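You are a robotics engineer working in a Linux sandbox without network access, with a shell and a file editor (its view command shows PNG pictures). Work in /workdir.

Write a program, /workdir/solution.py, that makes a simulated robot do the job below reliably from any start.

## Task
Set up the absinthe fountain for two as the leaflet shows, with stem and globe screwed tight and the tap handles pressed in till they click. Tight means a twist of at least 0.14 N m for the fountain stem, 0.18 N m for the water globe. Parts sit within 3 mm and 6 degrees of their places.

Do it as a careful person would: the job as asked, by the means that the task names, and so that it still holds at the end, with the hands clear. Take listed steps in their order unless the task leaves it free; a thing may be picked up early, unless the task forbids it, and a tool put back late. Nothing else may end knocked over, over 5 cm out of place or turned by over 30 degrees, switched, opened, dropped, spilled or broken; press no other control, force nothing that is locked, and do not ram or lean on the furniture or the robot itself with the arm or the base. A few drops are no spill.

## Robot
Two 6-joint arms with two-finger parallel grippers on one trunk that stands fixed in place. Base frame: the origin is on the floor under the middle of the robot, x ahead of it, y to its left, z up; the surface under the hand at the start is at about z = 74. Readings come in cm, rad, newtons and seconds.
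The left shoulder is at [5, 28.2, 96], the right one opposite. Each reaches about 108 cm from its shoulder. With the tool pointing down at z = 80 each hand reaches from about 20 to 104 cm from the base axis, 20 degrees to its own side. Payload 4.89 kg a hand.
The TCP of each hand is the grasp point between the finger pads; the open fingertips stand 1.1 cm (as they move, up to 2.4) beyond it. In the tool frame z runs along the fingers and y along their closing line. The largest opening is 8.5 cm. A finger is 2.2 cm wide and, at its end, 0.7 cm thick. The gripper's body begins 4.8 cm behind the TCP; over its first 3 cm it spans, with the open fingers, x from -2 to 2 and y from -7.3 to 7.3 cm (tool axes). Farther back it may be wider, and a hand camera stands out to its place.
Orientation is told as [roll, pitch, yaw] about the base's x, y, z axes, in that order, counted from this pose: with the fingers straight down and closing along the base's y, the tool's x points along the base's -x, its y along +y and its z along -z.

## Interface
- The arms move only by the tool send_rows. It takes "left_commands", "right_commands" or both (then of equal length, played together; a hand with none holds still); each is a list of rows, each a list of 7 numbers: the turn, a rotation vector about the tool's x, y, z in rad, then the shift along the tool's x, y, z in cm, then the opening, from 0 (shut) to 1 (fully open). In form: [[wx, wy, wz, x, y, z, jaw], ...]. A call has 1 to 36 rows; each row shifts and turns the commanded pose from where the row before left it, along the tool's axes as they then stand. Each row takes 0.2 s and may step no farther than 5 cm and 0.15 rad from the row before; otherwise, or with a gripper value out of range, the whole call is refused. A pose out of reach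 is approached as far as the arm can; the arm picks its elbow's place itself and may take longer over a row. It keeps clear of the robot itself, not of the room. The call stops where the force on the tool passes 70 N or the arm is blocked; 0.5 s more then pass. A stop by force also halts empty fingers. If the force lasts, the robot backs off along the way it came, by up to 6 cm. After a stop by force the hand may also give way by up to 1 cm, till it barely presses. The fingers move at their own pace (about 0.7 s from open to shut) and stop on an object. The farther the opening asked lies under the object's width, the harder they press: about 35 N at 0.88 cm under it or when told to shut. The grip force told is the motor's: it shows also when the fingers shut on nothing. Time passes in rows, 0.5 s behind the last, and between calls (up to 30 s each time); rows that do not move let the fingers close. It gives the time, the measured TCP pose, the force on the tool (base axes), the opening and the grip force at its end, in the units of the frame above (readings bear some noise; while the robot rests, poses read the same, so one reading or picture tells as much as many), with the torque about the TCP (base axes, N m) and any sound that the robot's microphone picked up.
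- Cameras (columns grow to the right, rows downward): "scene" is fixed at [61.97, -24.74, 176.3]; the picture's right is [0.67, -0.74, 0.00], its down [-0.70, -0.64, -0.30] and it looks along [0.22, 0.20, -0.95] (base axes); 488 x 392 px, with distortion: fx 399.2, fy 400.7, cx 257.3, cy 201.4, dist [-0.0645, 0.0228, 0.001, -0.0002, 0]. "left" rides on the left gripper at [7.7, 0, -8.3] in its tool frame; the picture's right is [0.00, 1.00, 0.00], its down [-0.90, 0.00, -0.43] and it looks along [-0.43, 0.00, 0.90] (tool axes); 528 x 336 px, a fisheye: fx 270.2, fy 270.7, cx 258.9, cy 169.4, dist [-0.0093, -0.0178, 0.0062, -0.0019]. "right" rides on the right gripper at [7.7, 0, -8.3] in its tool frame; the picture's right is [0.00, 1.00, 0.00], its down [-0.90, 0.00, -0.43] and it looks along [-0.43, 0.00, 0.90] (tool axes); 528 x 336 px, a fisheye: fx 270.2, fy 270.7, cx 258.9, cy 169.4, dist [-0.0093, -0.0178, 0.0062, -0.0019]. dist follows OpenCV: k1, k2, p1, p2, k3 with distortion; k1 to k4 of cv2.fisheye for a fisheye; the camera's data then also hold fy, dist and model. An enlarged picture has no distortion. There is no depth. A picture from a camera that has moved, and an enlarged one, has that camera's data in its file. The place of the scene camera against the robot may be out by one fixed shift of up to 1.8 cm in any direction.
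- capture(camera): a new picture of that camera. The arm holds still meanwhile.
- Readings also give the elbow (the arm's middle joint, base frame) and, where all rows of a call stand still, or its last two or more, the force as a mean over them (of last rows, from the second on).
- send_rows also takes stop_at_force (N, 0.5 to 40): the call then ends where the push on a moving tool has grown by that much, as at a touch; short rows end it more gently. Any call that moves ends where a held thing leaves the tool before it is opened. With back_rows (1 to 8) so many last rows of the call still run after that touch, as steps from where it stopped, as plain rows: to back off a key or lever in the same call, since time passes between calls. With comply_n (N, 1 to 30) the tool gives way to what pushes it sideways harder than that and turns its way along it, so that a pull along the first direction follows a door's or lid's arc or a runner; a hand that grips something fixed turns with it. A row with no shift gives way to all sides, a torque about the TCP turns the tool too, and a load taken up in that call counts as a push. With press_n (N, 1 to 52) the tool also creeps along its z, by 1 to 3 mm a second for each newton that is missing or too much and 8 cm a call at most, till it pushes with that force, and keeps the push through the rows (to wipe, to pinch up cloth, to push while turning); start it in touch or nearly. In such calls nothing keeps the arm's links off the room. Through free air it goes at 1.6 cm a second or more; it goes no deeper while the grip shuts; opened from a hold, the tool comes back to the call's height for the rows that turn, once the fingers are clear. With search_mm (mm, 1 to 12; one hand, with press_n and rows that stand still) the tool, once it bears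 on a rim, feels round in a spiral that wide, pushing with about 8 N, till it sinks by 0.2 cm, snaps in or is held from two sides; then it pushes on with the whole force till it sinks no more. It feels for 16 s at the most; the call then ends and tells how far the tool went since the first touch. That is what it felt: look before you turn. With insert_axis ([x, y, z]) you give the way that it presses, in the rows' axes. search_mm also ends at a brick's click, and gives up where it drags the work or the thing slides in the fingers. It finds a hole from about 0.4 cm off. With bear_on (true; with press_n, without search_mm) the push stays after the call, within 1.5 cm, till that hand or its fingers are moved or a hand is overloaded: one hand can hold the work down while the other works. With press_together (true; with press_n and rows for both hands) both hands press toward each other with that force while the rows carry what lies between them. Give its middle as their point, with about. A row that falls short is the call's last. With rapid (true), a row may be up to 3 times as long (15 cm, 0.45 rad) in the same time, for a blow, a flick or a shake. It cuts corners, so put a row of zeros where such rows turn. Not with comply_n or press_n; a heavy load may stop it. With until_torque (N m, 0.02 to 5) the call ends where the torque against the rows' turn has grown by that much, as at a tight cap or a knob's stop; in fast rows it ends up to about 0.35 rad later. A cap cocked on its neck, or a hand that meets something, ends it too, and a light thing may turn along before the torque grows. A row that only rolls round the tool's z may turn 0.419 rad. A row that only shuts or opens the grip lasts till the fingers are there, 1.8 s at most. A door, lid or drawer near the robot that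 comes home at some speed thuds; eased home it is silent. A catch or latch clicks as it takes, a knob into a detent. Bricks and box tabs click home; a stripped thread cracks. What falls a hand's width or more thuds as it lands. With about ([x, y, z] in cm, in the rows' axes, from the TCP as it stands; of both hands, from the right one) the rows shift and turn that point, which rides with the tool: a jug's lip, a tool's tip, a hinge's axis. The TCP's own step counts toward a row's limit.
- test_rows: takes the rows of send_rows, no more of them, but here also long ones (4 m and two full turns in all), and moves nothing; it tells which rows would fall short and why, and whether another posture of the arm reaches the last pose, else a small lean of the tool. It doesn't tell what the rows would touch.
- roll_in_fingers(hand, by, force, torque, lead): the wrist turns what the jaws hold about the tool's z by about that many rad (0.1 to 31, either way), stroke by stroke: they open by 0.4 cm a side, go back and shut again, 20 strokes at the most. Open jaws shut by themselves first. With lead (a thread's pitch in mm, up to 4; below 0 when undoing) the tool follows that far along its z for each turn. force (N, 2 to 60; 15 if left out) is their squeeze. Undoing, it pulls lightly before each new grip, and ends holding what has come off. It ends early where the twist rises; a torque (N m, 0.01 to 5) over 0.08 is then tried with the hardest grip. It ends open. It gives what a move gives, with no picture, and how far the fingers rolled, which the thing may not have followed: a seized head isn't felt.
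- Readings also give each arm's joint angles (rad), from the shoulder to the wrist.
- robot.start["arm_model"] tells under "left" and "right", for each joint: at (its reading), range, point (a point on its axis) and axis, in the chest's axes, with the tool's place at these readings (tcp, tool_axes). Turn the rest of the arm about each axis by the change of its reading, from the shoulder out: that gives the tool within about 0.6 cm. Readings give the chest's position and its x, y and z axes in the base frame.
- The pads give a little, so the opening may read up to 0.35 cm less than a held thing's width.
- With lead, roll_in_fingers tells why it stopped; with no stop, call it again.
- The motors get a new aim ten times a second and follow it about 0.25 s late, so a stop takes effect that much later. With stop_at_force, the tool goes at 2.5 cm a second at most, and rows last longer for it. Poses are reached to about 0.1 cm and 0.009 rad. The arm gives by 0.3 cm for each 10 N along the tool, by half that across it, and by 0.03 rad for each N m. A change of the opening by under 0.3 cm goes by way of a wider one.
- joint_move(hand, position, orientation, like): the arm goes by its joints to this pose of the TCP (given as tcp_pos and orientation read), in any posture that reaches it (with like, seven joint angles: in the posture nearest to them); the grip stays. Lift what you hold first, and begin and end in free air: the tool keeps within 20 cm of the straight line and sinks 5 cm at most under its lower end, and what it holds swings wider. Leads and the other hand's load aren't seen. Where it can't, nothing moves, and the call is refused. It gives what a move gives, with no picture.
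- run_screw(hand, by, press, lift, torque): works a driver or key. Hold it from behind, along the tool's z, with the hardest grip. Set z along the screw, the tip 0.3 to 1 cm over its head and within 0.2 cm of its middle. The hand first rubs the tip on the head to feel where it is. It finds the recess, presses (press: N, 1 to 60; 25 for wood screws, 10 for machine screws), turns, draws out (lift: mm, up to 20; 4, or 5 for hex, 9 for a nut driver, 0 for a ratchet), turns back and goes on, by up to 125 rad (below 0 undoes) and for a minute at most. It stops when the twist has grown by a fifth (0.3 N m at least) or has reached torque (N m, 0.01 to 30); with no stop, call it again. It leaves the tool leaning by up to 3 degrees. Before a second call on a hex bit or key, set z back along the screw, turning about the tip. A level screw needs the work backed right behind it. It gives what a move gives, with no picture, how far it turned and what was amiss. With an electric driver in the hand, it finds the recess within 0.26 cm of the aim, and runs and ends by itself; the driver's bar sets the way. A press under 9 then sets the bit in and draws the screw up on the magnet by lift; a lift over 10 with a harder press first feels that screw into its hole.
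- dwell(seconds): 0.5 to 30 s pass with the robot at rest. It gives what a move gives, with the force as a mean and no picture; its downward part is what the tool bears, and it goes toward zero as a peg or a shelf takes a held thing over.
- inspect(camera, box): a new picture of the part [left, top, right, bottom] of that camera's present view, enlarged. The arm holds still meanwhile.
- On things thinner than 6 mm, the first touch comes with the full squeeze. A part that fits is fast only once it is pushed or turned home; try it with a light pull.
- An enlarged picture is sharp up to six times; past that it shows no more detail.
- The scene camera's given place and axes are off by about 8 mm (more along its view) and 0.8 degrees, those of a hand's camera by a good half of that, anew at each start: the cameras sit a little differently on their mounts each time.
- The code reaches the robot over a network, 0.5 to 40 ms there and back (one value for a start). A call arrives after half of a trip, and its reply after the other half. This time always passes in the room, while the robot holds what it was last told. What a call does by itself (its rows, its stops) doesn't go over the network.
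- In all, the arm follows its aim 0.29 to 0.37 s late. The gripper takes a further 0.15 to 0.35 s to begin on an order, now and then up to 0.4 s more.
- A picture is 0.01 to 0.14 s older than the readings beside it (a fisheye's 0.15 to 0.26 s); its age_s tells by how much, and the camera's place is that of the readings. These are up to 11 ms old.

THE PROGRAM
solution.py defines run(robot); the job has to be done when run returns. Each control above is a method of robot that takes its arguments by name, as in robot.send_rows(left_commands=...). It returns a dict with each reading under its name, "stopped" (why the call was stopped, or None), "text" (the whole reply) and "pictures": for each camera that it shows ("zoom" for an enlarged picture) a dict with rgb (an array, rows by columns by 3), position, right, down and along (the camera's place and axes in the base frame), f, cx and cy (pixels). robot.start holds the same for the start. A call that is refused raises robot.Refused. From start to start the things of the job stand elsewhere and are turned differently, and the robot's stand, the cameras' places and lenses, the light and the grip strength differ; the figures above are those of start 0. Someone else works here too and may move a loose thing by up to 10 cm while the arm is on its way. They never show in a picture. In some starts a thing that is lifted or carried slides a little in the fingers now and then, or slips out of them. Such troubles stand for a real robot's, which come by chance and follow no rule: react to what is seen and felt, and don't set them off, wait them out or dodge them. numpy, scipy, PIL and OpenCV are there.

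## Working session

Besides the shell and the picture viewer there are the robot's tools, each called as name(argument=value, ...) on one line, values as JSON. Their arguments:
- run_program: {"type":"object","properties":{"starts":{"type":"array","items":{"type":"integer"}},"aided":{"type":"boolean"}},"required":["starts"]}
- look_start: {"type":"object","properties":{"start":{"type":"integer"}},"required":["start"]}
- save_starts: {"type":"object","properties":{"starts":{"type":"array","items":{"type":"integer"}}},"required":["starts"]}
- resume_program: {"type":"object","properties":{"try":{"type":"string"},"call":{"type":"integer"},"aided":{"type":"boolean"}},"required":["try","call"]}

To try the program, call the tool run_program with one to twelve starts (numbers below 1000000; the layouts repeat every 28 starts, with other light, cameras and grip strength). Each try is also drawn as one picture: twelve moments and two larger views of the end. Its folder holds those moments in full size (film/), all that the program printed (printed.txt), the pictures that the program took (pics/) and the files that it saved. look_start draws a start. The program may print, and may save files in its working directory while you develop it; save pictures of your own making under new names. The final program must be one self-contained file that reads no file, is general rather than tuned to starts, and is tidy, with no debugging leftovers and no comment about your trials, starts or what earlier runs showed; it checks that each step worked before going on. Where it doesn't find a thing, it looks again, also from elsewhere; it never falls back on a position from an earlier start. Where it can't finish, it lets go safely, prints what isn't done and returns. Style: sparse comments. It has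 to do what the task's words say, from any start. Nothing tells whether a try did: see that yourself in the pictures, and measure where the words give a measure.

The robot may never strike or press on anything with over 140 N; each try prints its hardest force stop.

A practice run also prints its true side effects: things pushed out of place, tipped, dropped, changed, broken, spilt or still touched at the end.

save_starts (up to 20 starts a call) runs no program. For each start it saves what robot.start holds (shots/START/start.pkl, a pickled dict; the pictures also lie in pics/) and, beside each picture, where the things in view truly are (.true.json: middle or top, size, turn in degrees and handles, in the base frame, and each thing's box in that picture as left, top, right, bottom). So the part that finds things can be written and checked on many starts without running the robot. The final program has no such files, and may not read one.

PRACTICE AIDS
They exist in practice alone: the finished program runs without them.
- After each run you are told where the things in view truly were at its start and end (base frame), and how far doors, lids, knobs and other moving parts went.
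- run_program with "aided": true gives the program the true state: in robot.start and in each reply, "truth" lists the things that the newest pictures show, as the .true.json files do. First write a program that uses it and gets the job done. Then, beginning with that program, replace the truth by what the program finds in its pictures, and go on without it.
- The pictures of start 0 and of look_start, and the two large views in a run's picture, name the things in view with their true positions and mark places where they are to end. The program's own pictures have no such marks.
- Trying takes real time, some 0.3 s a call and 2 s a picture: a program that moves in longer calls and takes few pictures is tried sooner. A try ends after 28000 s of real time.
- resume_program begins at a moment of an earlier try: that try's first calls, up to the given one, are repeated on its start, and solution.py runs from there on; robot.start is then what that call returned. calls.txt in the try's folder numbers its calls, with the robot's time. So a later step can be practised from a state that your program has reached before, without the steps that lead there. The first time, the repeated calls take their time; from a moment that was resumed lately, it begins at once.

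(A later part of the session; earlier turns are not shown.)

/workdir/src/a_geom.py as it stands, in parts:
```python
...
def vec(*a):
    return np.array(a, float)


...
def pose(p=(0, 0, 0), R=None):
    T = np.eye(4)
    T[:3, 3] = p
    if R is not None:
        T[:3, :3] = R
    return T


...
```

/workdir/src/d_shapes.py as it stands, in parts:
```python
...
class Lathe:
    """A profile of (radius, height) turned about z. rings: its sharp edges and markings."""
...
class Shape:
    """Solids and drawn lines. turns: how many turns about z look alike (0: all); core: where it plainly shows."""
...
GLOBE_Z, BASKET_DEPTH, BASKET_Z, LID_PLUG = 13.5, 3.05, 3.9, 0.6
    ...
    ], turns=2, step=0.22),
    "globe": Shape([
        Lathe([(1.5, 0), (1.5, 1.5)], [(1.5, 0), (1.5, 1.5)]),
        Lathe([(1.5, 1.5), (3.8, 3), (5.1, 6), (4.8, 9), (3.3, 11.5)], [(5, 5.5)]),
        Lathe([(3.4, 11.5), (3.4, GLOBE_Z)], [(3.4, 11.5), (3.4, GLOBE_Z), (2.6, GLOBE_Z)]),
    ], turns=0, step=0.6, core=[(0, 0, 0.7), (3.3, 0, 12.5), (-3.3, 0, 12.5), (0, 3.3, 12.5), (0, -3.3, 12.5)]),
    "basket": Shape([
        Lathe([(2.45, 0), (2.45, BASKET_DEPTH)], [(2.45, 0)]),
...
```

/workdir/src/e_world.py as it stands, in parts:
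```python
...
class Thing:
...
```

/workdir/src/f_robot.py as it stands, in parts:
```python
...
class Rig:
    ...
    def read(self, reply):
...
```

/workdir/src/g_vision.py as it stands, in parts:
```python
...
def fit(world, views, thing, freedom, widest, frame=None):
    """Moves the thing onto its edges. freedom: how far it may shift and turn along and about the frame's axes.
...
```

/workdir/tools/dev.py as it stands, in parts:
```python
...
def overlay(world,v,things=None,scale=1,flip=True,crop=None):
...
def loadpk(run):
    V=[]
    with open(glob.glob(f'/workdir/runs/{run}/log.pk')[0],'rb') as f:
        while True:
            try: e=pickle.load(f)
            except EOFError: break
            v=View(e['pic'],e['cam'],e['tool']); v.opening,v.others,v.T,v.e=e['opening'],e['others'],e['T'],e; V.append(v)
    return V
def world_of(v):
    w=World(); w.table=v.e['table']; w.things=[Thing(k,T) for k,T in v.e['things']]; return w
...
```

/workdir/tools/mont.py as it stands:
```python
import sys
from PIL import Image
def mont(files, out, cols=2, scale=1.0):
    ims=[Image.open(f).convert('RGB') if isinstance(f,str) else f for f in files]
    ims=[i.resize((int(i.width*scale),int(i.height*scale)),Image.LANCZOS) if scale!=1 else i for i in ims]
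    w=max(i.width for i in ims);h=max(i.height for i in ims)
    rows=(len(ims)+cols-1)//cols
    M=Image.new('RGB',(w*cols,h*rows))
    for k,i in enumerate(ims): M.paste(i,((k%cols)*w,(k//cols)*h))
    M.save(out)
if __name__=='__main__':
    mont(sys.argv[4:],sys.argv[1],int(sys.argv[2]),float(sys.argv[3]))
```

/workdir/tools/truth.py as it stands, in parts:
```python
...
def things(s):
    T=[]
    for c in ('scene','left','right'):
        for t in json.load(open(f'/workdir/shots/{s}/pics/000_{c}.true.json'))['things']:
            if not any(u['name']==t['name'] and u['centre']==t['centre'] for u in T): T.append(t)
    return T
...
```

```bash
cd /workdir; cat src/e_world.py src/f_robot.py
```

```text
# ---------------------------------------------------------------- the room, and ways through it

TABLE_SIZE = vec(70, 106)
ROOMY = 2.5


class Thing:
    def __init__(self, kind, T):
        self.kind, self.shape, self.T = kind, SHAPES[kind], T
        self.placed = False

    def middle(self):
        return apply(self.T, self.shape.middle)

    def distance(self, P, limit):
        d = np.linalg.norm(P - self.middle(), axis=1) - self.shape.radius
        near = d < limit
        if near.any():
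            Q = (P[near] - self.T[:3, 3]) @ self.T[:3, :3]
            d[near] = self.shape.distance(Q, limit[near] if np.ndim(limit) else limit)
        return d


class Arm:
    """load: the held thing; grip: its pose in the tool frame; aim: the commanded pose."""

    def __init__(self, hand):
        self.hand, self.mount = hand, MOUNT
        self.T = self.aim = self.force = self.torque = self.load = self.grip = None
        self.opening = self.width = FULL_OPENING

    def joints(self):
        return joints_for(self.hand, self.T)[0]

    def bulk(self):
        """Centres and radii of balls round the whole arm."""
        balls = np.array([(0, 0, -12, 7), (6, 0, -10, 4), (0, 4, -5, 4), (0, -4, -5, 4), (0, 3, 0, 3), (0, -3, 0, 3)])
        arm = arm_at(self.hand, self.joints()[None])[1][0]
        return np.vstack([arm, apply(self.T, balls[:, :3])]), np.r_[ARM_RADII, balls[:, 3]]


class World:
    """The table's frame has x toward its back wall and y toward its side wall."""

    def __init__(self):
        self.things, self.table = [], None
        self.floor = TABLE_Z
        self.arms = {hand: Arm(hand) for hand in HANDS}

    def all(self, kind):
        return [t for t in self.things if t.kind == kind]

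    def one(self, kind):
        return next(iter(self.all(kind)), None)

    def standing(self):
        return [t for t in self.things if all(t is not arm.load for arm in self.arms.values())]

    def from_rim(self, P):
        """How far points lie inside the table's edge."""
        Q = apply(inv(self.table), P)[..., :2]
        return np.minimum((TABLE_SIZE / 2 - np.abs(Q)).min(-1), (Q.sum(-1) + TABLE_SIZE.sum() / 2 - 7) / 1.41)

    def distance(self, P, limit, skip=(), floor=True):
        d = P[:, 2] - self.floor if floor else np.full(len(P), np.inf)
        things = [t for t in self.standing() if t not in skip]
        lowest = P[:, 2] - limit
        for thing in things:
            near = np.flatnonzero(lowest < thing.middle()[2] + thing.shape.radius)
            if len(near):
                d[near] = np.minimum(d[near], thing.distance(P[near], limit[near]))
        return d

    def slack(self, hand, q, opening, skip=(), load=None, touching=None):
        """Room left round arm, gripper and load (points in the tool frame), up to ROOMY, for each posture."""
        T, arm = arm_at(hand, q)
        balls = gripper_balls(opening)
        grip = balls[:, :3] @ T[:, :3, :3].transpose(0, 2, 1) + T[:, None, :3, 3]
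        P = np.concatenate([arm, grip], 1)
        radii = np.r_[ARM_RADII + 1, balls[:, 3] + np.where(np.arange(len(balls)) < PAD_BALLS, 0.05, 0.25)]
        d = self.distance(P.reshape(-1, 3), np.tile(radii + ROOMY, len(q)), skip).reshape(len(q), -1)
        room = (d - radii).min(1)
        own = np.linalg.norm(arm[:, :7, None] - grip[:, None, -8:], axis=-1) - balls[-8:, 3]
        room = np.minimum(room, own.min((1, 2)) - 4)
        if load is not None:
            Q = load @ T[:, :3, :3].transpose(0, 2, 1) + T[:, None, :3, 3]
            d = self.distance(Q.reshape(-1, 3), np.full(Q.size // 3, ROOMY), [*skip, *(touching or ())], touching is None)
            room = np.minimum(room, d.reshape(len(q), -1).min(1) - 0.1)
            P, radii = np.concatenate([P, Q[:, ::8]], 1), np.r_[radii, np.ones(Q[:, ::8].shape[1])]
        from_walls = (TABLE_SIZE / 2 + [1.5, 0] - apply(inv(self.table), P)[..., :2]).min(-1) - radii
        room = np.minimum(room, 2.5 * from_walls.min(1))
        centres, sizes = self.arms[other(hand)].bulk()
        apart = distance.cdist(P.reshape(-1, 3), centres) - sizes
        return np.minimum(np.minimum(room, (apart.min(1).reshape(len(q), -1) - radii).min(1) - 1.5), ROOMY)

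    def carried(self, hand):
        arm = self.arms[hand]
        return None if arm.load is None else apply(arm.grip, arm.load.shape.skin)

    def in_sight(self, eyes, target, skip):
        """Whether nothing stands between the eyes and a point."""
        P = (target + (eyes - target)[:, None] * np.linspace(0.08, 0.9, 24)[:, None]).reshape(-1, 3)
        return self.distance(P, np.ones(len(P)), skip, floor=False).reshape(len(eyes), -1).min(1) > 0.7

    def viewpoints(self, hand, target, ranges, skip=(), pitches=range(-20, 65, 12), rolls=(0,)):
        """Free tool poses from which the hand's camera sees a point clear of the fingers."""
        arm = self.arms[hand]
        sight = rot([0, -0.52, 0]) @ UP
        poses = np.array([pose(target - R @ (MOUNT[:3, 3] + far * sight), R) for far in ranges for pitch in pitches
                          for azimuth in range(-180, 180, 15) for roll in rolls
                          for R in [tool_axes(rad(azimuth), rad(pitch), rad(roll))]])
        q = joints_for(hand, poses)
        keep = joint_room(q) > 0.15
        if keep.any():
            keep[keep] = self.slack(hand, q[keep], arm.opening, load=self.carried(hand)) > ROOMY - 0.5
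        if keep.any():
            keep[keep] = self.in_sight((poses[keep] @ MOUNT)[:, :3, 3], target, skip)
        return poses[keep], q[keep]

    def route(self, hand, goal, opening):
        """Postures from the present one to the goal pose, joined by free straight moves of the joints."""
        arm, load = self.arms[hand], self.carried(hand)
        ends = [arm.T, goal]
        poses = list(ends)
        for T in ends:
            back = -unit(T[:3, 2] * [1, 1, 0] + [1e-3, 0, 0])
            poses += [shifted(T, up * UP + out * back) for up, out in
                      ((4, 0), (9, 0), (16, 0), (28, 0), (0, 6), (0, 13), (4, 7), (10, 12), (20, 14), (32, 20), (4, 24))]
            poses += [shifted(T, 5 * UP + 9 * side * np.cross(back, UP)) for side in (1, -1)]
        rng = np.random.default_rng(0)
        for _ in range(70):
            bearing = rng.uniform(-1.1, 0.3) * side_of(hand)
            p = arm_foot(hand) + rng.uniform(45, 90) * heading(bearing) + rng.uniform(2, 34) * UP
            poses.append(pose(p, tool_axes(bearing + rng.normal(0, 0.7), rng.uniform(0, 1.1), rng.normal(0, 0.7))))
        q = joints_for(hand, np.array(poses))
        if np.isnan(q[:2]).any():
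            return None
        q = q[np.r_[True, True, joint_room(q[2:]) > 0.05]]
        room = self.slack(hand, q, opening, load=load)
        T = arm_at(hand, q)[0]

        def wanted(T):
            ramps = [room[k] + 0.25 * np.linalg.norm(T[:, :3, 3] - ends[k][:3, 3], axis=1) - 0.25 for k in (0, 1)]
            return np.minimum(np.minimum(*ramps), ROOMY - 0.5)

        keep = room >= wanted(T)
        q, T = q[keep], T[keep]
        cost = distance.cdist(T[:, :3, 3], T[:, :3, 3]) + 22 * distance.cdist(q, q) + 12
        free = set()
        for _ in range(250):
            before = csgraph.dijkstra(cost, indices=0, return_predecessors=True)[1]
            if before[1] < 0:
                return None
            path = [1]
            while path[0]:
                path.insert(0, before[path[0]])
            for a, b in zip(path, path[1:]):
                if (a, b) not in free:
                    way = np.linspace(q[a], q[b], max(4, int(cost[a, b] / 2.2)))
                    if (self.slack(hand, way, opening, load=load) < wanted(arm_at(hand, way)[0])).any():
                        cost[a, b] = cost[b, a] = 0
                        break
                    free.add((a, b))
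            else:
                return q[path]
        return None


# ---------------------------------------------------------------- moving and looking

def eased(length, top, gain):
    """Fractions of a way, with steps that grow and shrink by gain and stay under top."""
    n = 1
    while True:
        steps = np.minimum(np.minimum(np.arange(1, n + 1), np.arange(n, 0, -1)) * gain, top)
        if steps.sum() >= length:
            return np.cumsum(steps) / steps.sum()
        n += 1


class Rig:
    def __init__(self, robot, world):
        self.robot, self.world, self.arms = robot, world, world.arms
        self.read(robot.start)

    def read(self, reply):
        self.reply = reply
        for hand, arm in self.arms.items():
            arm.T, arm.width = tool_pose(reply, hand), reply[hand + "_gripper_width"]
            arm.force = vec(*reply.get(hand + "_mean force", reply[hand + "_ft_force"]))
            arm.torque = vec(*reply[hand + "_ft_torque"])
            if arm.load is not None:
                arm.load.T = arm.T @ arm.grip
            off = None if arm.aim is None else inv(arm.aim) @ arm.T
            if off is None or norm(off[:3, 3]) > 0.5 or norm(rotvec(off[:3, :3])) > 0.04:
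                arm.aim = arm.T

    def follow(self, ways, still=2, **options):
        """Sends the hands through their lists of poses; returns why it stopped early, if it did."""
        rows, count = {}, max(map(len, ways.values())) + still
        for hand, poses in ways.items():
            arm = self.arms[hand]
            steps = [inv(a) @ b for a, b in zip([arm.aim, *poses], poses)]
            steps += [np.eye(4)] * (count - len(steps))
            jaw = min(1.0, arm.opening / FULL_OPENING)
            rows[hand] = [[*rotvec(D[:3, :3]).tolist(), *D[:3, 3].tolist(), jaw] for D in steps]
        for first in range(0, count, 36):
            reply = self.robot.send_rows(**{h + "_commands": r[first:first + 36] for h, r in rows.items()}, **options)
            for hand, poses in ways.items():
                if reply["stopped"]:
                    self.arms[hand].aim = None
                elif poses:
                    self.arms[hand].aim = poses[min(first + 35, len(poses) - 1)]
            self.read(reply)
            if reply["stopped"]:
                break
        return reply["stopped"]

    def line(self, hand, goal, speed=2.0, still=2, **options):
        A = self.arms[hand].aim
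        d, w = goal[:3, 3] - A[:3, 3], rotvec(A[:3, :3].T @ goal[:3, :3])
        poses = [pose(A[:3, 3] + s * d, A[:3, :3] @ rot(s * w)) for s in eased(max(norm(d), 32 * norm(w)), speed, 0.7)]
        return self.follow({hand: poses}, still, **options)

    def travel(self, hand, goal):
        arm = self.arms[hand]
        path = self.world.route(hand, goal, arm.opening if arm.load is None else arm.width)
        if path is None:
            raise Trouble(f"no free way for the {hand} arm")
        path[0] = joints_for(hand, arm.aim)[0]
        poses = []
        for a, b in zip(path, path[1:]):
            T = arm_at(hand, np.linspace(a, b, 17))[0]
            turn = Rotation.from_matrix(T[1:, :3, :3] @ T[:-1, :3, :3].transpose(0, 2, 1)).magnitude()
            length = 16 * max(np.linalg.norm(np.diff(T[:, :3, 3], axis=0), axis=1).max(), 32 * turn.max())
            poses += list(arm_at(hand, a + np.outer(eased(length, 4.4, 1.5 if arm.load is None else 1.0), b - a))[0])
        stopped = self.follow({hand: poses}, still=3)
        if stopped:
            raise Trouble(f"the {hand} arm was stopped on its way: {stopped}")

    def settle(self, hand, point, goal, within=0.06, tries=4):
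        """Shifts the hand till a point of the tool frame is at the goal, sideways."""
        arm = self.arms[hand]
        for _ in range(tries):
            miss = goal - apply(arm.T, point)
            if norm(miss[:2]) < within and abs(miss[2]) < 2.5 * within:
                break
            self.follow({hand: [shifted(arm.aim, 0.85 * miss)]})

    def jaws(self, hand, opening):
        self.arms[hand].opening = opening
        self.follow({hand: []}, still=1)

    def view(self, camera, picture):
        view = View(picture, camera)
        if camera != "scene":
            arm = self.arms[camera]
            view.tool, view.T, view.opening = arm.T, arm.T @ arm.mount, arm.width
        view.others = [ball for arm in self.arms.values() if arm.hand != camera for ball in zip(*arm.bulk())]
        return view

    def capture(self, camera):
        return self.view(camera, self.robot.capture(camera=camera)["pictures"][camera])

    def zoom(self, hand, points):
        """An enlarged picture round the points, from where the hand is."""
        lens = self.view(hand, self.robot.start["pictures"][hand])
        uv = np.clip(lens.project(points), 0, lens.size)
        half = np.clip(0.56 * np.ptp(uv, axis=0).max() + 8, 37, lens.size[1] / 2)
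        centre = np.clip((uv.min(0) + uv.max(0)) / 2, half, lens.size - half)
        box = np.r_[centre - half, centre + half].round().astype(int).tolist()
        return self.view(hand, self.robot.inspect(camera=hand, box=box)["pictures"]["zoom"])
```

```bash
cd /workdir; cat src/g_vision.py src/h_survey.py; cat tools/ex3.py tools/dev.py; cat /tmp/ev1.py; cat /tmp/explore.py
```

```text
# ---------------------------------------------------------------- finding things and measuring their poses

def find_table(views):
    origin, side = vec(-30, -120), 240
    grid = np.dstack([*(np.indices((side, side)) + origin[:, None, None]), np.full((side, side), TABLE_Z)])
    blue, seen = np.zeros((2, side, side))
    for view in views:
        at, shows = view.pixels(view.project(grid))
        shows &= (grid - view.T[:3, 3]) @ view.T[:3, 2] > 5
        seen += shows
        blue += shows & view.layer(table_blue).ravel()[at]
    votes = np.where(blue > 0.3 * seen, 1, -0.3 * (seen > 0)).astype(np.float32)
    best = -np.inf, None
    for yaw in np.radians(np.arange(-130, 50)):
        R, c = rot_z(yaw)[:2, :2], vec(side, side) / 2
        M = np.c_[R[::-1, ::-1], c - R[::-1, ::-1] @ c]
        upright = cv2.warpAffine(votes, M, (side, side), flags=cv2.INTER_LINEAR | cv2.WARP_INVERSE_MAP)
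        score = cv2.GaussianBlur(cv2.blur(upright, tuple(int(n) + 1 for n in TABLE_SIZE[::-1])), (0, 0), 1)
        if score.max() > best[0]:
            p = R @ (np.unravel_index(score.argmax(), score.shape) - c) + c + origin
            best = score.max(), pose((*p, TABLE_Z), rot_z(yaw))
    return best[1] if best[0] > 0.35 else None


def resting(shape, tilt=(0, 0, 0), z=TABLE_Z):
    """The shape tilted and set down at height z, with its middle over the origin."""
    R = rot(tilt)
    return pose((*-(R @ shape.middle)[:2], z - (shape.skin @ R[2]).min()), R)


def sketch(shape, key):
    if key not in shape.sketches:
        azimuth, rise = key % 24 * math.pi / 12, (key // 24 - 5.5) * math.pi / 12
        P, D = shape.edges(shape.middle + 45 * (math.cos(rise) * heading(azimuth) + math.sin(rise) * UP))
        pick = np.linspace(0, len(P) - 1, 56).astype(int)
        shape.sketches[key] = np.stack([P[pick], P[pick] + 0.1 * D[pick]]).reshape(-1, 3).astype(np.float32)
    return shape.sketches[key]


def edge_score(views, shape, R, p, slop):
    """How well the pictures' edges agree with the shape at each of many poses."""
    total, count = np.zeros(len(p)), np.full(len(p), 30.0)
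    for view in views:
        eye = np.einsum("nji,nj->ni", R, view.T[:3, 3] - p) - shape.middle
        rise = np.clip(np.arcsin(unit(eye)[:, 2]) * 12 / math.pi + 6, 0, 11).astype(int)
        keys, which = np.unique(np.round(np.arctan2(eye[:, 1], eye[:, 0]) * 12 / math.pi).astype(int) % 24 + 24 * rise,
                                return_inverse=True)
        sketches = np.array([sketch(shape, k) for k in keys])
        maps = view.layer(edge_maps, int(np.clip(round(slop * view.scale(p.mean(0))), 1, 12)))
        for k in range(0, len(p), 1500):
            part, C = slice(k, k + 1500), view.T[:3, :3]
            Q = sketches[which[part]] @ (R[part].transpose(0, 2, 1) @ C) + ((p[part] - view.T[:3, 3]) @ C)[:, None]
            uv, ahead = np.split(view.lens(Q), 2, 1)
            at, shows = view.pixels(uv)
            across = np.round(np.arctan2((uv - ahead)[..., 0], (ahead - uv)[..., 1]) * 8 / math.pi).astype(int) % 8
            total[part] += (maps[at, across] * shows).sum(1)
            count[part] += shows.sum(1)
    return total / count / 70


def covered(views, P, slop):
    """Whether hardly any picture shows bare table through the points."""
    through, seen = np.zeros((2, len(P)), int)
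    for view in views:
        at, shows = view.pixels(view.project(P))
        through += shows & view.layer(bare_table, 1 + int(slop * view.scale(P.mean(0))))[at]
        seen += shows
    return through <= 0.15 * seen


def against_table(world, views, P):
    """Whether some picture shows the points with the table behind them."""
    seen = np.zeros(len(P), bool)
    for view in views:
        eye = view.T[:3, 3]
        behind = eye + (P - eye) * (eye[2] - TABLE_Z) / np.maximum(eye[2] - P[:, 2:], 0.1)
        seen |= view.pixels(view.project(P))[1] & (world.from_rim(behind) > 1.5)
    return seen


def candidates(world, views, kind, rest, cells, step, count, yaws=None):
    """The likeliest poses of a shape that rests over one of the cells, with their scores."""
    shape = SHAPES[kind]
    skin = apply(rest, shape.skin)
    upright = abs(rest[2, 2]) > 0.999
    reach = np.hypot(skin[:, 0], skin[:, 1]).max()
    if yaws is None:
        span = 2 * math.pi / (max(shape.turns, 1) if upright else 1)
        yaws = [0.0] if upright and not shape.turns else np.arange(0, span, min(1.2 * step / reach, 0.4))
    outer = skin[spread(skin, 12)]
    probes, slop = (apply(rest, shape.core), 0.8 + step / 2) if shape.core else (outer, 0.4 * step)
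    anchors = cells + UP * min(apply(rest, shape.middle)[2], skin[:, 2].min() + 2.5)
    cells = cells[covered(views, anchors, 1.5 if shape.core else step) & against_table(world, views, anchors)]
    turns = np.array([rot_z(a) for a in yaws])
    cell, turn = (a.ravel() for a in np.indices((len(cells), len(yaws))))
    misses = np.zeros(len(cell))
    for k, point in enumerate(probes):
        if len(cell):
            misses = misses + ~covered(views, cells[cell] + (turns @ point)[turn], slop)
            keep = misses <= 0.15 * k + 0.5
            cell, turn, misses = cell[keep], turn[keep], misses[keep]
    if len(cell):
        P = cells[cell][:, None] + (np.vstack([outer, apply(rest, shape.middle)]) @ turns.transpose(0, 2, 1))[turn]
        gap = world.distance(P.reshape(-1, 3), np.full(P.size // 3, 0.1), floor=False).reshape(len(P), -1)
        keep = (gap.min(1) > -0.1 - step / 2) & (world.from_rim(P).min(1) > -3)
        cell, turn = cell[keep], turn[keep]
    if not len(cell):
        return []
    p, R = cells[cell], turns[turn]
    origin, R = p + R @ rest[:3, 3], R @ rest[:3, :3]
    score = edge_score(views, shape, R, origin, 0.6 * step)
    found = []
    while len(found) < count and score.max() > 0.1:
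        k = score.argmax()
        found.append((score[k], pose(origin[k], R[k])))
        alike = np.einsum("nij,ij->n", R, R[k]) > (1 if shape.turns < 2 and len(yaws) > 1 else -9)
        score[(np.linalg.norm(p - p[k], axis=1) < 0.4 * reach + 2 * step) & alike] = 0
    return found


def spread(P, count):
    """The numbers of some points that lie far apart."""
    chosen, far = [], np.linalg.norm(P - P.mean(0), axis=1)
    for _ in range(count):
        chosen.append(far.argmax())
        gap = np.linalg.norm(P - P[chosen[-1]], axis=1)
        far = np.minimum(far, gap) if len(chosen) > 1 else gap
    return chosen


def table_cells(world, step, centre=None, reach=0.0):
    """A grid over the part of the table that is not behind the leaflet."""
    P = apply(world.table, np.mgrid[-35:35:step, -53:53:step, 0:1].reshape(3, -1).T) * [1, 1, 0]
    keep = world.from_rim(P) > 0.5
    if centre is not None:
        keep &= np.linalg.norm(P[:, :2] - centre[:2], axis=1) < reach
    for leaflet in world.all("leaflet"):
        Q = apply(inv(leaflet.T), P)
        keep &= (Q[:, 1] < -0.5) | (np.abs(Q[:, 0]) > 22 + 0.15 * Q[:, 1])
    return P[keep]


def outline(world, view, thing):
    """The thing's edge points that this picture shows, in the thing's frame."""
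    eye = view.T[:3, 3]
    step = max(0.5 * thing.shape.step, 3 / view.scale(thing.middle()))
    P, D = thing.shape.edges(apply(inv(thing.T), eye), step)
    W = apply(thing.T, P)
    shows = view.pixels(view.project(W))[1] & ((W - eye) @ view.T[:3, 2] > 1)
    P, D, W = P[shows], D[shows], W[shows]
    way = unit(eye - thing.middle())
    for blocker in world.things:
        ahead = (blocker.middle() - thing.middle()) @ way
        aside = norm(blocker.middle() - thing.middle() - max(ahead, 0) * way)
        if blocker is not thing and aside < blocker.shape.radius + thing.shape.radius and len(W):
            ways = np.arange(max(0.25, ahead - blocker.shape.radius - thing.shape.radius),
                             ahead + blocker.shape.radius + thing.shape.radius, 0.25 + 0.03 * blocker.shape.radius)
            probes = (W[:, None] + unit(eye - W)[:, None] * ways[:, None]).reshape(-1, 3)
            shows = (blocker.distance(probes, 0.05).reshape(len(W), -1) > 0).all(1)
            P, D, W = P[shows], D[shows], W[shows]
    return P, D


def match_edges(view, P, D, width):
    """For edge points: the way to the picture's edge in cm, how sure that is, and its gradient by the point."""
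    Q = (P - view.T[:3, 3]) @ view.T[:3, :3]
    uv = view.lens(Q)
    J = np.stack([view.lens(Q + 0.01 * e) - uv for e in np.eye(3)], -1) / 0.01
    t = np.einsum("nij,nj->ni", J, D @ view.T[:3, :3])
    scale = view.scale(P.mean(0))
    facing = np.linalg.norm(t, axis=1) > 0.15 * scale
    t = unit(t + 1e-9)
    n = t[:, ::-1] * [1, -1]
    sigma = max(width * scale, 1.0)
    blur = 0.8 * 2 ** int(np.clip(math.log2(sigma / 2.2), 0, 3))
    half = math.ceil(2.5 * sigma / blur) + 2
    offsets, sides = np.arange(-half, half + 1) * blur, vec(-2, 0, 2) * blur
    at = uv[:, None, None] + t[:, None, None] * sides[:, None, None] + n[:, None, None] * offsets[:, None]
    at = at.reshape(len(P), -1, 2).astype(np.float32)
    L = cv2.remap(view.layer(smooth, blur), at, None, cv2.INTER_LINEAR, borderMode=cv2.BORDER_REPLICATE)
    L = L.reshape(len(P), 3, -1, 3)
    across = np.linalg.norm((L[:, :, 2:] - L[:, :, :-2]).mean(1), axis=-1) / 3.46
    lengthwise = np.linalg.norm(L[:, 2, 1:-1] - L[:, 0, 1:-1], axis=-1) / 6.93
    a, b, c = across[:, :-2], across[:, 1:-1], across[:, 2:]
    d = offsets[2:-2] + blur * 0.5 * (a - c) / np.minimum(a - 2 * b + c, -1e-6)
    clear = np.maximum(b - 1.5 * lengthwise[:, 1:-1] - 0.006, 0) * ((b >= a) & (b >= c))
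    clear = clear / (clear + 0.025)
    k = np.arange(len(P)), (clear * np.exp(-0.5 * np.minimum((d / sigma) ** 2, 50))).argmax(1)
    sure = clear[k] * facing * view.pixels(uv)[1]
    return np.where(sure > 0, d[k], 0) / scale, sure, np.einsum("ni,nij->nj", n, J) / scale, Q, sigma / scale


def narrowing(widest, finest=0.035):
    return [*np.geomspace(widest, finest, 2 + int(2.2 * math.log(widest / finest))), finest]


def edge_terms(view, thing, edges, width):
    """Weighted misses of a thing's edges, with their gradients by the camera's and the thing's small moves."""
    P = apply(thing.T, edges[0])
    miss, sure, g, Q, width = match_edges(view, P, edges[1] @ thing.T[:3, :3].T, width)
    noise = math.hypot(0.6 * width, 0.0015 * norm(thing.middle() - view.T[:3, 3]))
    weight = np.sqrt(sure / (1 + (miss / (1.2 * width)) ** 2) * min(1, 30 / len(P)))[:, None] / noise
    support = (sure * np.exp(-0.5 * (miss / (1.5 * width)) ** 2)).sum()
    return weight[:, 0] * miss, -weight * np.c_[g, np.cross(Q, g)], weight * (g @ view.T[:3, :3].T), P, support


def fit(world, views, thing, freedom, widest, frame=None):
    """Moves the thing onto its edges. freedom: how far it may shift and turn along and about the frame's axes.
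    Returns the share of its edges that the pictures bear out."""
    frame = pose(thing.middle()) if frame is None else frame
    start, x, share = thing.T, np.zeros(6), 0.0
    for k, width in enumerate(narrowing(widest)):
        if k in (0, 3):
            seen = [(view, edges) for view in views for edges in [outline(world, view, thing)] if len(edges[0]) > 5]
        A = np.diag(1 / np.square(freedom))
        b, support, count = -A @ x, 0.0, 10
        for view, edges in seen:
            miss, _, g, P, borne = edge_terms(view, thing, edges, width)
            J = np.c_[g @ frame[:3, :3], np.cross(P - frame[:3, 3], g) @ frame[:3, :3]]
            A, b, support, count = A + J.T @ J, b + J.T @ miss, support + borne, count + len(P)
        x, share = x + np.linalg.solve(A, b), support / count
        thing.T = frame @ pose(x[:3], rot(x[3:])) @ inv(frame) @ start
    return share


FLAT = vec(3, 3, 0.02, 0.002, 0.002, 0.5)


def calibrate(world, views, things, widest):
    """Fits the hand cameras' mounts, the scene camera's pose and the things' places to each other."""
    cameras = sorted({view.camera for view in views})
    spans = [vec(1.5, 1.5, 1.5, 0.02, 0.02, 0.02) if c == "scene" else vec(0.6, 0.6, 0.8, 0.012, 0.012, 0.012)
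             for c in cameras]
    freedom = np.concatenate(spans + [FLAT] * len(things))
    x, starts = np.zeros(len(freedom)), [thing.T for thing in things]
    for k, view in enumerate(next(v for v in views if v.camera == c) for c in cameras):
        D = inv(view.told) @ view.T if view.tool is None else inv(MOUNT) @ world.arms[view.camera].mount
        x[6 * k:6 * k + 6] = *D[:3, 3], *rotvec(D[:3, :3])
    for k, width in enumerate(np.repeat(narrowing(widest), 2)):
        if k in (0, 6):
            seen = [(view, j, edges) for view in views for j, thing in enumerate(things)
                    for edges in [outline(world, view, thing)] if len(edges[0]) > 5]
        A = np.diag(1 / freedom ** 2)
        b = -A @ x
        for view, j, edges in seen:
            miss, by_camera, g, P, _ = edge_terms(view, things[j], edges, width)
            J = np.c_[by_camera, g, np.cross(P - things[j].T[:3, 3], g)]
            columns = np.r_[6 * cameras.index(view.camera) + np.arange(6), 6 * (len(cameras) + j) + np.arange(6)]
            A[np.ix_(columns, columns)] += J.T @ J
            b[columns] += J.T @ miss
        x = x + np.linalg.solve(A, b)
        moves = [pose(part[:3], rot(part[3:])) for part in x.reshape(-1, 6)]
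        for view in views:
            D = moves[cameras.index(view.camera)]
            if view.tool is None:
                view.T = view.told @ D
            else:
                world.arms[view.camera].mount = MOUNT @ D
                view.T = view.tool @ MOUNT @ D
        for thing, T, D in zip(things, starts, moves[len(cameras):]):
            thing.T = pose(T[:3, 3] + D[:3, 3], D[:3, :3] @ T[:3, :3])


# ---------------------------------------------------------------- the first look round

def home(hand):
    return pose((44, 26 * side_of(hand), 112), TOOL_DOWN)


def sweep(rig, x, y):
    """Both hands go to mirrored places high over the table and take a picture."""
    ways = {}
    for hand, arm in rig.arms.items():
        ways[hand] = between(arm.aim, pose((x, y * side_of(hand), 111), TOOL_DOWN), 3.5, 0.1)
    rig.follow(ways, still=3)
    return [rig.capture(hand) for hand in HANDS]


def best_fit(world, views, kind, step, yaws=None):
    found = []
    for score, T in candidates(world, views, kind, resting(SHAPES[kind]), table_cells(world, step), step, 2, yaws):
        thing = Thing(kind, T)
        found.append((fit(world, views, thing, FLAT, 1.0), thing))
    return max(found, key=lambda f: f[0])[1]


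def survey(rig):
    world = rig.world
    rig.follow({hand: between(arm.aim, pose((*arm.T[:2, 3], 111), TOOL_DOWN), 3, 0.1) for hand, arm in rig.arms.items()}, 0)
    views = sweep(rig, 64, 15) + sweep(rig, 84, 24) + sweep(rig, 44, 22)
    scene = rig.capture("scene")
    world.table = find_table(views + [scene])
    world.things.append(best_fit(world, views, "leaflet", 2, yaw_of(world.table) + np.radians(np.arange(-125, -54, 5))))
    base = best_fit(world, views, "base", 1.2)
    world.things.append(base)
    calibrate(world, views, [base], 0.8)
    world.floor = TABLE_Z + 20
    close = []
    for hand in HANDS:
        poses, q = world.viewpoints(hand, base.middle(), (30, 35, 40), [base], rolls=(-50, 0, 50))
        order = np.argsort(np.abs(q - rig.arms[hand].joints()).max(1))
        order = order[np.abs(q[order, 5]) < 2]
        poses, q = poses[order], q[order]
        chosen = spread(poses[:, :3, :3].reshape(-1, 9), 4)
        for k in sorted(chosen, key=lambda k: q[k, 5]):
            rig.travel(hand, poses[k])
            views.append(rig.capture(hand))
            close.append(rig.zoom(hand, apply(base.T, base.shape.skin)))
        rig.travel(hand, home(hand))
    calibrate(world, views + close, [base], 0.6)
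    world.floor = TABLE_Z
    return views, close, scene


import pickle, time, json
def f2(a,n=2): return np.round(np.array(a,float),n).tolist()
LOG=[]; TRUTH={}; TAG=['']
KIND={'fountain base':'base','fountain stem':'stem','tap crossbar':'bar','tap handle':'handle','water globe':'globe','ice basket':'basket','fountain lid':'lid','absinthe glass':'glass','slotted spoon':'spoon','sugar cube':'sugar','peg board':'board','drying block':'drying block','spoon rest':'spoon rest','leaflet':'leaflet'}
class Spy:
    def __init__(s,robot): s.robot=robot; s.start=robot.start; s.truth=robot.start.get('truth',[]); s.n=0
    def __getattr__(s,name):
        f=getattr(s.robot,name)
        def call(**kw):
            r=f(**kw); s.n+=1
            if 'truth' in r and name in('capture','inspect'): s.truth=r['truth']
            return r
        return call
_view=Rig.view
def _logview(rig,camera,picture):
    v=_view(rig,camera,picture)
    if picture is not rig.robot.start['pictures'][camera]:
        pic={k:x for k,x in picture.items()}
        with open('log.pk','ab') as f:
            pickle.dump(dict(tag=TAG[0],cam=camera,pic=pic,tool=v.tool,opening=v.opening,others=v.others,truth=rig.robot.truth,T=v.T,call=rig.robot.n,
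                table=rig.world.table,things=[(t.kind,t.T) for t in rig.world.things]),f)
        v.index=len(LOG); LOG.append(0)
    return v
Rig.view=_logview
import pickle,sys,glob,json
from PIL import Image,ImageDraw
sys.path.insert(0,'/workdir/tools')
from mont import mont
for _f in sorted(glob.glob('/workdir/src/*.py')): exec(compile(open(_f).read(),_f,'exec'))
np.set_printoptions(precision=3,suppress=True,linewidth=160)
def loadlog(run):
    L=pickle.load(open(f'/workdir/runs/{run}/log.pkl','rb'))
    return [View(e['pic'],e['cam'],e['tool']) for e in L]
def rectify(v,origin,ex,ey,xr,yr,res,grid=1.0):
    xs=np.arange(xr[0],xr[1],res); ys=np.arange(yr[1],yr[0],-res)
    P=np.array(origin)+xs[None,:,None]*np.array(ex)+ys[:,None,None]*np.array(ey)
    uv=v.project(P).astype(np.float32)
    im=Image.fromarray(cv2.remap(v.rgb,uv[...,0],uv[...,1],cv2.INTER_CUBIC))
    d=ImageDraw.Draw(im,'RGBA')
    if grid:
        for x in np.arange(math.ceil(xr[0]/grid)*grid,xr[1],grid):
            px=(x-xr[0])/res; d.line([px,0,px,im.height],fill=(255,0,255,70)); d.text((px+2,2),f'{x:g}',fill=(255,0,0))
        for y in np.arange(math.ceil(yr[0]/grid)*grid,yr[1],grid):
            py=(yr[1]-y)/res; d.line([0,py,im.width,py],fill=(255,0,255,70)); d.text((2,py-10),f'{y:g}',fill=(255,0,0))
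    return im
def side(v,foot,xr,yr,res,grid=0.5):
    d=np.array(foot)-v.T[:3,3]; d[2]=0; d=unit(d)
    return rectify(v,foot,np.cross(d,UP),UP,xr,yr,res,grid)
import time
KIND={'fountain base':'base','fountain stem':'stem','tap crossbar':'bar','tap handle':'handle','water globe':'globe','ice basket':'basket','fountain lid':'lid','absinthe glass':'glass','slotted spoon':'spoon','sugar cube':'sugar','peg board':'board','drying block':'drying block','spoon rest':'spoon rest','leaflet':'leaflet'}
def overlay(world,v,things=None,scale=1,flip=True,crop=None):
    im=Image.fromarray(v.rgb).resize((int(v.size[0]*scale),int(v.size[1]*scale)),Image.BICUBIC); d=ImageDraw.Draw(im)
    for t in (world.things if things is None else things):
        P,_=outline(world,v,t)
        for u in (v.project(apply(t.T,P))+0.5)*scale: d.rectangle([u[0]-.5,u[1]-.5,u[0]+.5,u[1]+.5],fill=(255,0,255))
    if crop is not None:
        uv=(v.project(apply(crop.T,crop.shape.skin))+.5)*scale; c=(uv.min(0)+uv.max(0))/2; h=0.62*np.ptp(uv,axis=0).max()
        im=im.crop([*(c-h),*(c+h)]).resize((400,400),Image.BICUBIC)
    return im.rotate(180) if flip and v.T[2,1]>0 else im
def err(s,t):
    from truth import things
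    c=[u for u in things(s) if KIND[u['name']]==t.kind]
    if not c: return None
    u=min(c,key=lambda u:norm(u['centre']-t.middle()))
    dy=math.degrees(wrap(yaw_of(t.T)-rad(u['yaw']),2*math.pi/t.shape.turns)) if t.shape.turns else 0
    return np.r_[t.middle()-u['centre'],dy]
def loadpk(run):
    V=[]
    with open(glob.glob(f'/workdir/runs/{run}/log.pk')[0],'rb') as f:
        while True:
            try: e=pickle.load(f)
            except EOFError: break
            v=View(e['pic'],e['cam'],e['tool']); v.opening,v.others,v.T,v.e=e['opening'],e['others'],e['T'],e; V.append(v)
    return V
def world_of(v):
    w=World(); w.table=v.e['table']; w.things=[Thing(k,T) for k,T in v.e['things']]; return w
def plain(v,tag=''):
    im=Image.fromarray(v.rgb); im=im.rotate(180) if v.T[2,1]>0 else im
    ImageDraw.Draw(im).text((3,3),str(tag),fill=(255,0,255)); return im
exec(open('/workdir/tools/dev.py').read())
for s in map(int,sys.argv[1:]):
  V=loadpk(f'0[01][09]_start{s}' if s!=8 else '010_start8'); w=World(); t=time.process_time()
  for v in V:
    if v.tool is not None: v.T=v.tool@MOUNT
  w.table=find_table(V[:7]); H=V[:6]; line=f'{s}:'
  for kind,step,yaws in (('leaflet',2,yaw_of(w.table)+np.radians(np.arange(-125,-54,5))),('base',1.2,None)):
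    C=candidates(w,H,kind,resting(SHAPES[kind]),table_cells(w,step),step,3,yaws); out=[]
    for sc,T in C:
        th=Thing(kind,T); out.append((fit(w,H,th,FLAT,1.0),sc,th))
    out.sort(key=lambda o:-o[0]-o[1]); w.things.append(out[0][2])
    line+=f' {kind} '+' '.join(f'{q:.2f}/{sc:.2f}' for q,sc,_ in out)+f' {err(s,out[0][2])} {time.process_time()-t:.1f}s'
  print(line,flush=True)
  if s==1: continue
  calibrate(w,H,w.things[1:],0.8)
  if len(V)>20:
    calibrate(w,H+V[7:23],w.things[1:],0.6); H=H+[V[k] for k in (7,13,15,21)]
  for kind,n,step,rests in (('board',1,1,[(0,74)]),('drying block',1,.7,[(0,74)]),('basket',1,.5,[(0,74)]),('lid',1,.5,[(0,74)]),('stem',1,.5,[(0,75.2)]),('glass',2,.5,[(0,74)]),('spoon',2,.6,[(0,75.2)]),('spoon rest',1,.7,[(0,74)]),('bar',1,.5,[(0,74)]),('globe',1,1,[(0,74),(0,75.2),(54,74),(71,74)]),('sugar',2,.4,[(0,74)]),('handle',2,.4,[(0,74)])):
    t=time.process_time()
    C=sorted([c for a,z in rests for c in candidates(w,H,kind,resting(SHAPES[kind],(0,rad(a),0),z),table_cells(w,step),step,n+1)],key=lambda c:-c[0])[:n+1]
    t1=time.process_time()-t; t=time.process_time(); out=[]
    for sc,T in C:
        th=Thing(kind,T); q=fit(w,H,th,FLAT,0.3); out.append((q,sc,th))
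    out.sort(key=lambda o:-o[0]-o[1])
    w.things+=[o[2] for o in out[:n]]
    print('  ',kind[:7],f'{t1:.1f}+{time.process_time()-t:.1f}s',' | '.join(f"{q:.2f}/{sc:.2f} e{norm(err(s,th)[:3]) if err(s,th) is not None else -1:.2f}" for q,sc,th in out),flush=True)
def run(robot):
    robot=Spy(robot); world=World(); rig=Rig(robot,world); t=time.process_time()
    TAG[0]='survey'; survey(rig)
    base=world.one('base'); print('base',f2(base.T[:3,3],3),math.degrees(yaw_of(base.T)),[f2(rig.arms[h].mount[:3,3]) for h in HANDS],rig.reply['time'],time.process_time()-t)
    rig.capture('scene')
    g=[u for u in robot.truth if u['name']=='water globe']
    if g:
        TAG[0]='globe'; c=vec(*g[0]['centre']); world.floor=TABLE_Z+20
        poses,q=world.viewpoints('left',c,(26,32,38),[],pitches=range(-20,75,10))
        for k in spread((poses@MOUNT)[:,:3,2]*[1,1,2],2):
            rig.travel('left',poses[k]); rig.zoom('left',c+7*np.vstack([np.eye(3),-np.eye(3)]))
```

```bash
cd /workdir; python3 - <<'E'
import re
p='src/d_shapes.py'; s=open(p).read()
a=s.index('    "globe": Shape(['); b=s.index('    "basket": Shape([')
s=s[:a]+'''    "globe": Shape([
        Lathe([(1.6, 0), (1.6, 1.8)], [(1.6, 0), (1.6, 1.8)]),
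        Lathe([(1.6, 1.8), (3.8, 3), (5, 5.5), (4.5, 8.7), (2.9, 11.2), (2.9, 11.5)], [(5.03, 5.3), (5.03, 5.8)]),
        Lathe([(2.9, 11.5), (2.9, GLOBE_Z)], [(2.9, 11.5), (2.9, GLOBE_Z), (2.6, GLOBE_Z)]),
    ], turns=0, step=0.6, core=[(0, 0, 0.7), (2.8, 0, 12.5), (-2.8, 0, 12.5), (0, 2.8, 12.5), (0, -2.8, 12.5)]),
'''+s[b:]
open(p,'w').write(s)
E
cat tools/truth.py; cat > /tmp/g1.py <<'E'
exec(open('/workdir/tools/dev.py').read())
from truth import things
ims=[]
for s in (3,8,11,14,4):
    V=loadpk(f'010_start{s}')
    if len(V)<26: continue
    u=[u for u in things(s) if u['name']=='water globe'][0]
    print(s,u)
    w=world_of(V[24]); th=Thing('globe',pose(np.array(u['centre'])-[0,0,6.75])); w.things.append(th)
    print(fit(w,V[24:26],th,vec(1,1,.3,.002,.002,.01),0.3), th.T[:3,3])
    for v in V[24:26]: ims.append(overlay(w,v,[th],1).resize((500,500)))
mont(ims[:6],3,'/workdir/view/g1.png') if False else None
W=Image.new('RGB',(1500,1000))
for k,im in enumerate(ims[:6]): W.paste(im,(k%3*500,k//3*500))
W.save('/workdir/view/g1.png'); print(V[24].size)
E
export OMP_NUM_THREADS=1; timeout 200 python3 /tmp/g1.py
```

```text
import json,sys,glob,pickle,os
def things(s):
    T=[]
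    for c in ('scene','left','right'):
        for t in json.load(open(f'/workdir/shots/{s}/pics/000_{c}.true.json'))['things']:
            if not any(u['name']==t['name'] and u['centre']==t['centre'] for u in T): T.append(t)
    return T
if __name__=='__main__':
    S=[int(a) for a in sys.argv[1:]]
    names=sorted({t['name'] for s in S for t in things(s)})
    for n in names:
        print('==',n)
        for s in S:
            print(s,' | '.join(f"{t['centre']} {t['size']} y{t['yaw']:.0f} t{t['tilt']}" for t in things(s) if t['name']==n))
3 {'name': 'water globe', 'centre': [94.8, 18.7, 81.9], 'size': [10.2, 10.0, 13.5], 'yaw': -77.0, 'tilt': 0, 'foot_top_z': [75.2, 88.7], 'box': [130, 188, 170, 226]}
0.4512762192699139 [94.77  18.655 75.309]
8 {'name': 'water globe', 'centre': [106.4, -7.7, 80.7], 'size': [10.2, 10.0, 13.5], 'yaw': 35.0, 'tilt': 0, 'foot_top_z': [74.0, 87.5], 'box': [198, 57, 235, 109]}
0.47467407931155303 [106.632  -7.785  73.92 ]
11 {'name': 'water globe', 'centre': [106.3, 19.8, 81.9], 'size': [10.2, 10.0, 13.5], 'yaw': -142.0, 'tilt': 0, 'foot_top_z': [75.2, 88.7], 'box': [78, 193, 124, 238]}
0.34125832565827335 [106.31   19.79   75.251]
14 {'name': 'water globe', 'centre': [99.0, -23.7, 81.9], 'size': [10.2, 10.0, 13.5], 'yaw': -165.0, 'tilt': 0, 'foot_top_z': [75.2, 88.7], 'box': [133, 69, 175, 116]}
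0.3536384105358014 [ 98.962 -23.748  75.277]Traceback (most recent call last):
  File "/tmp/g1.py", line 15, in <module>
    W.save('/workdir/view/g1.png'); print(V[24].size)
                                          ~^^^^
IndexError: list index out of range
```

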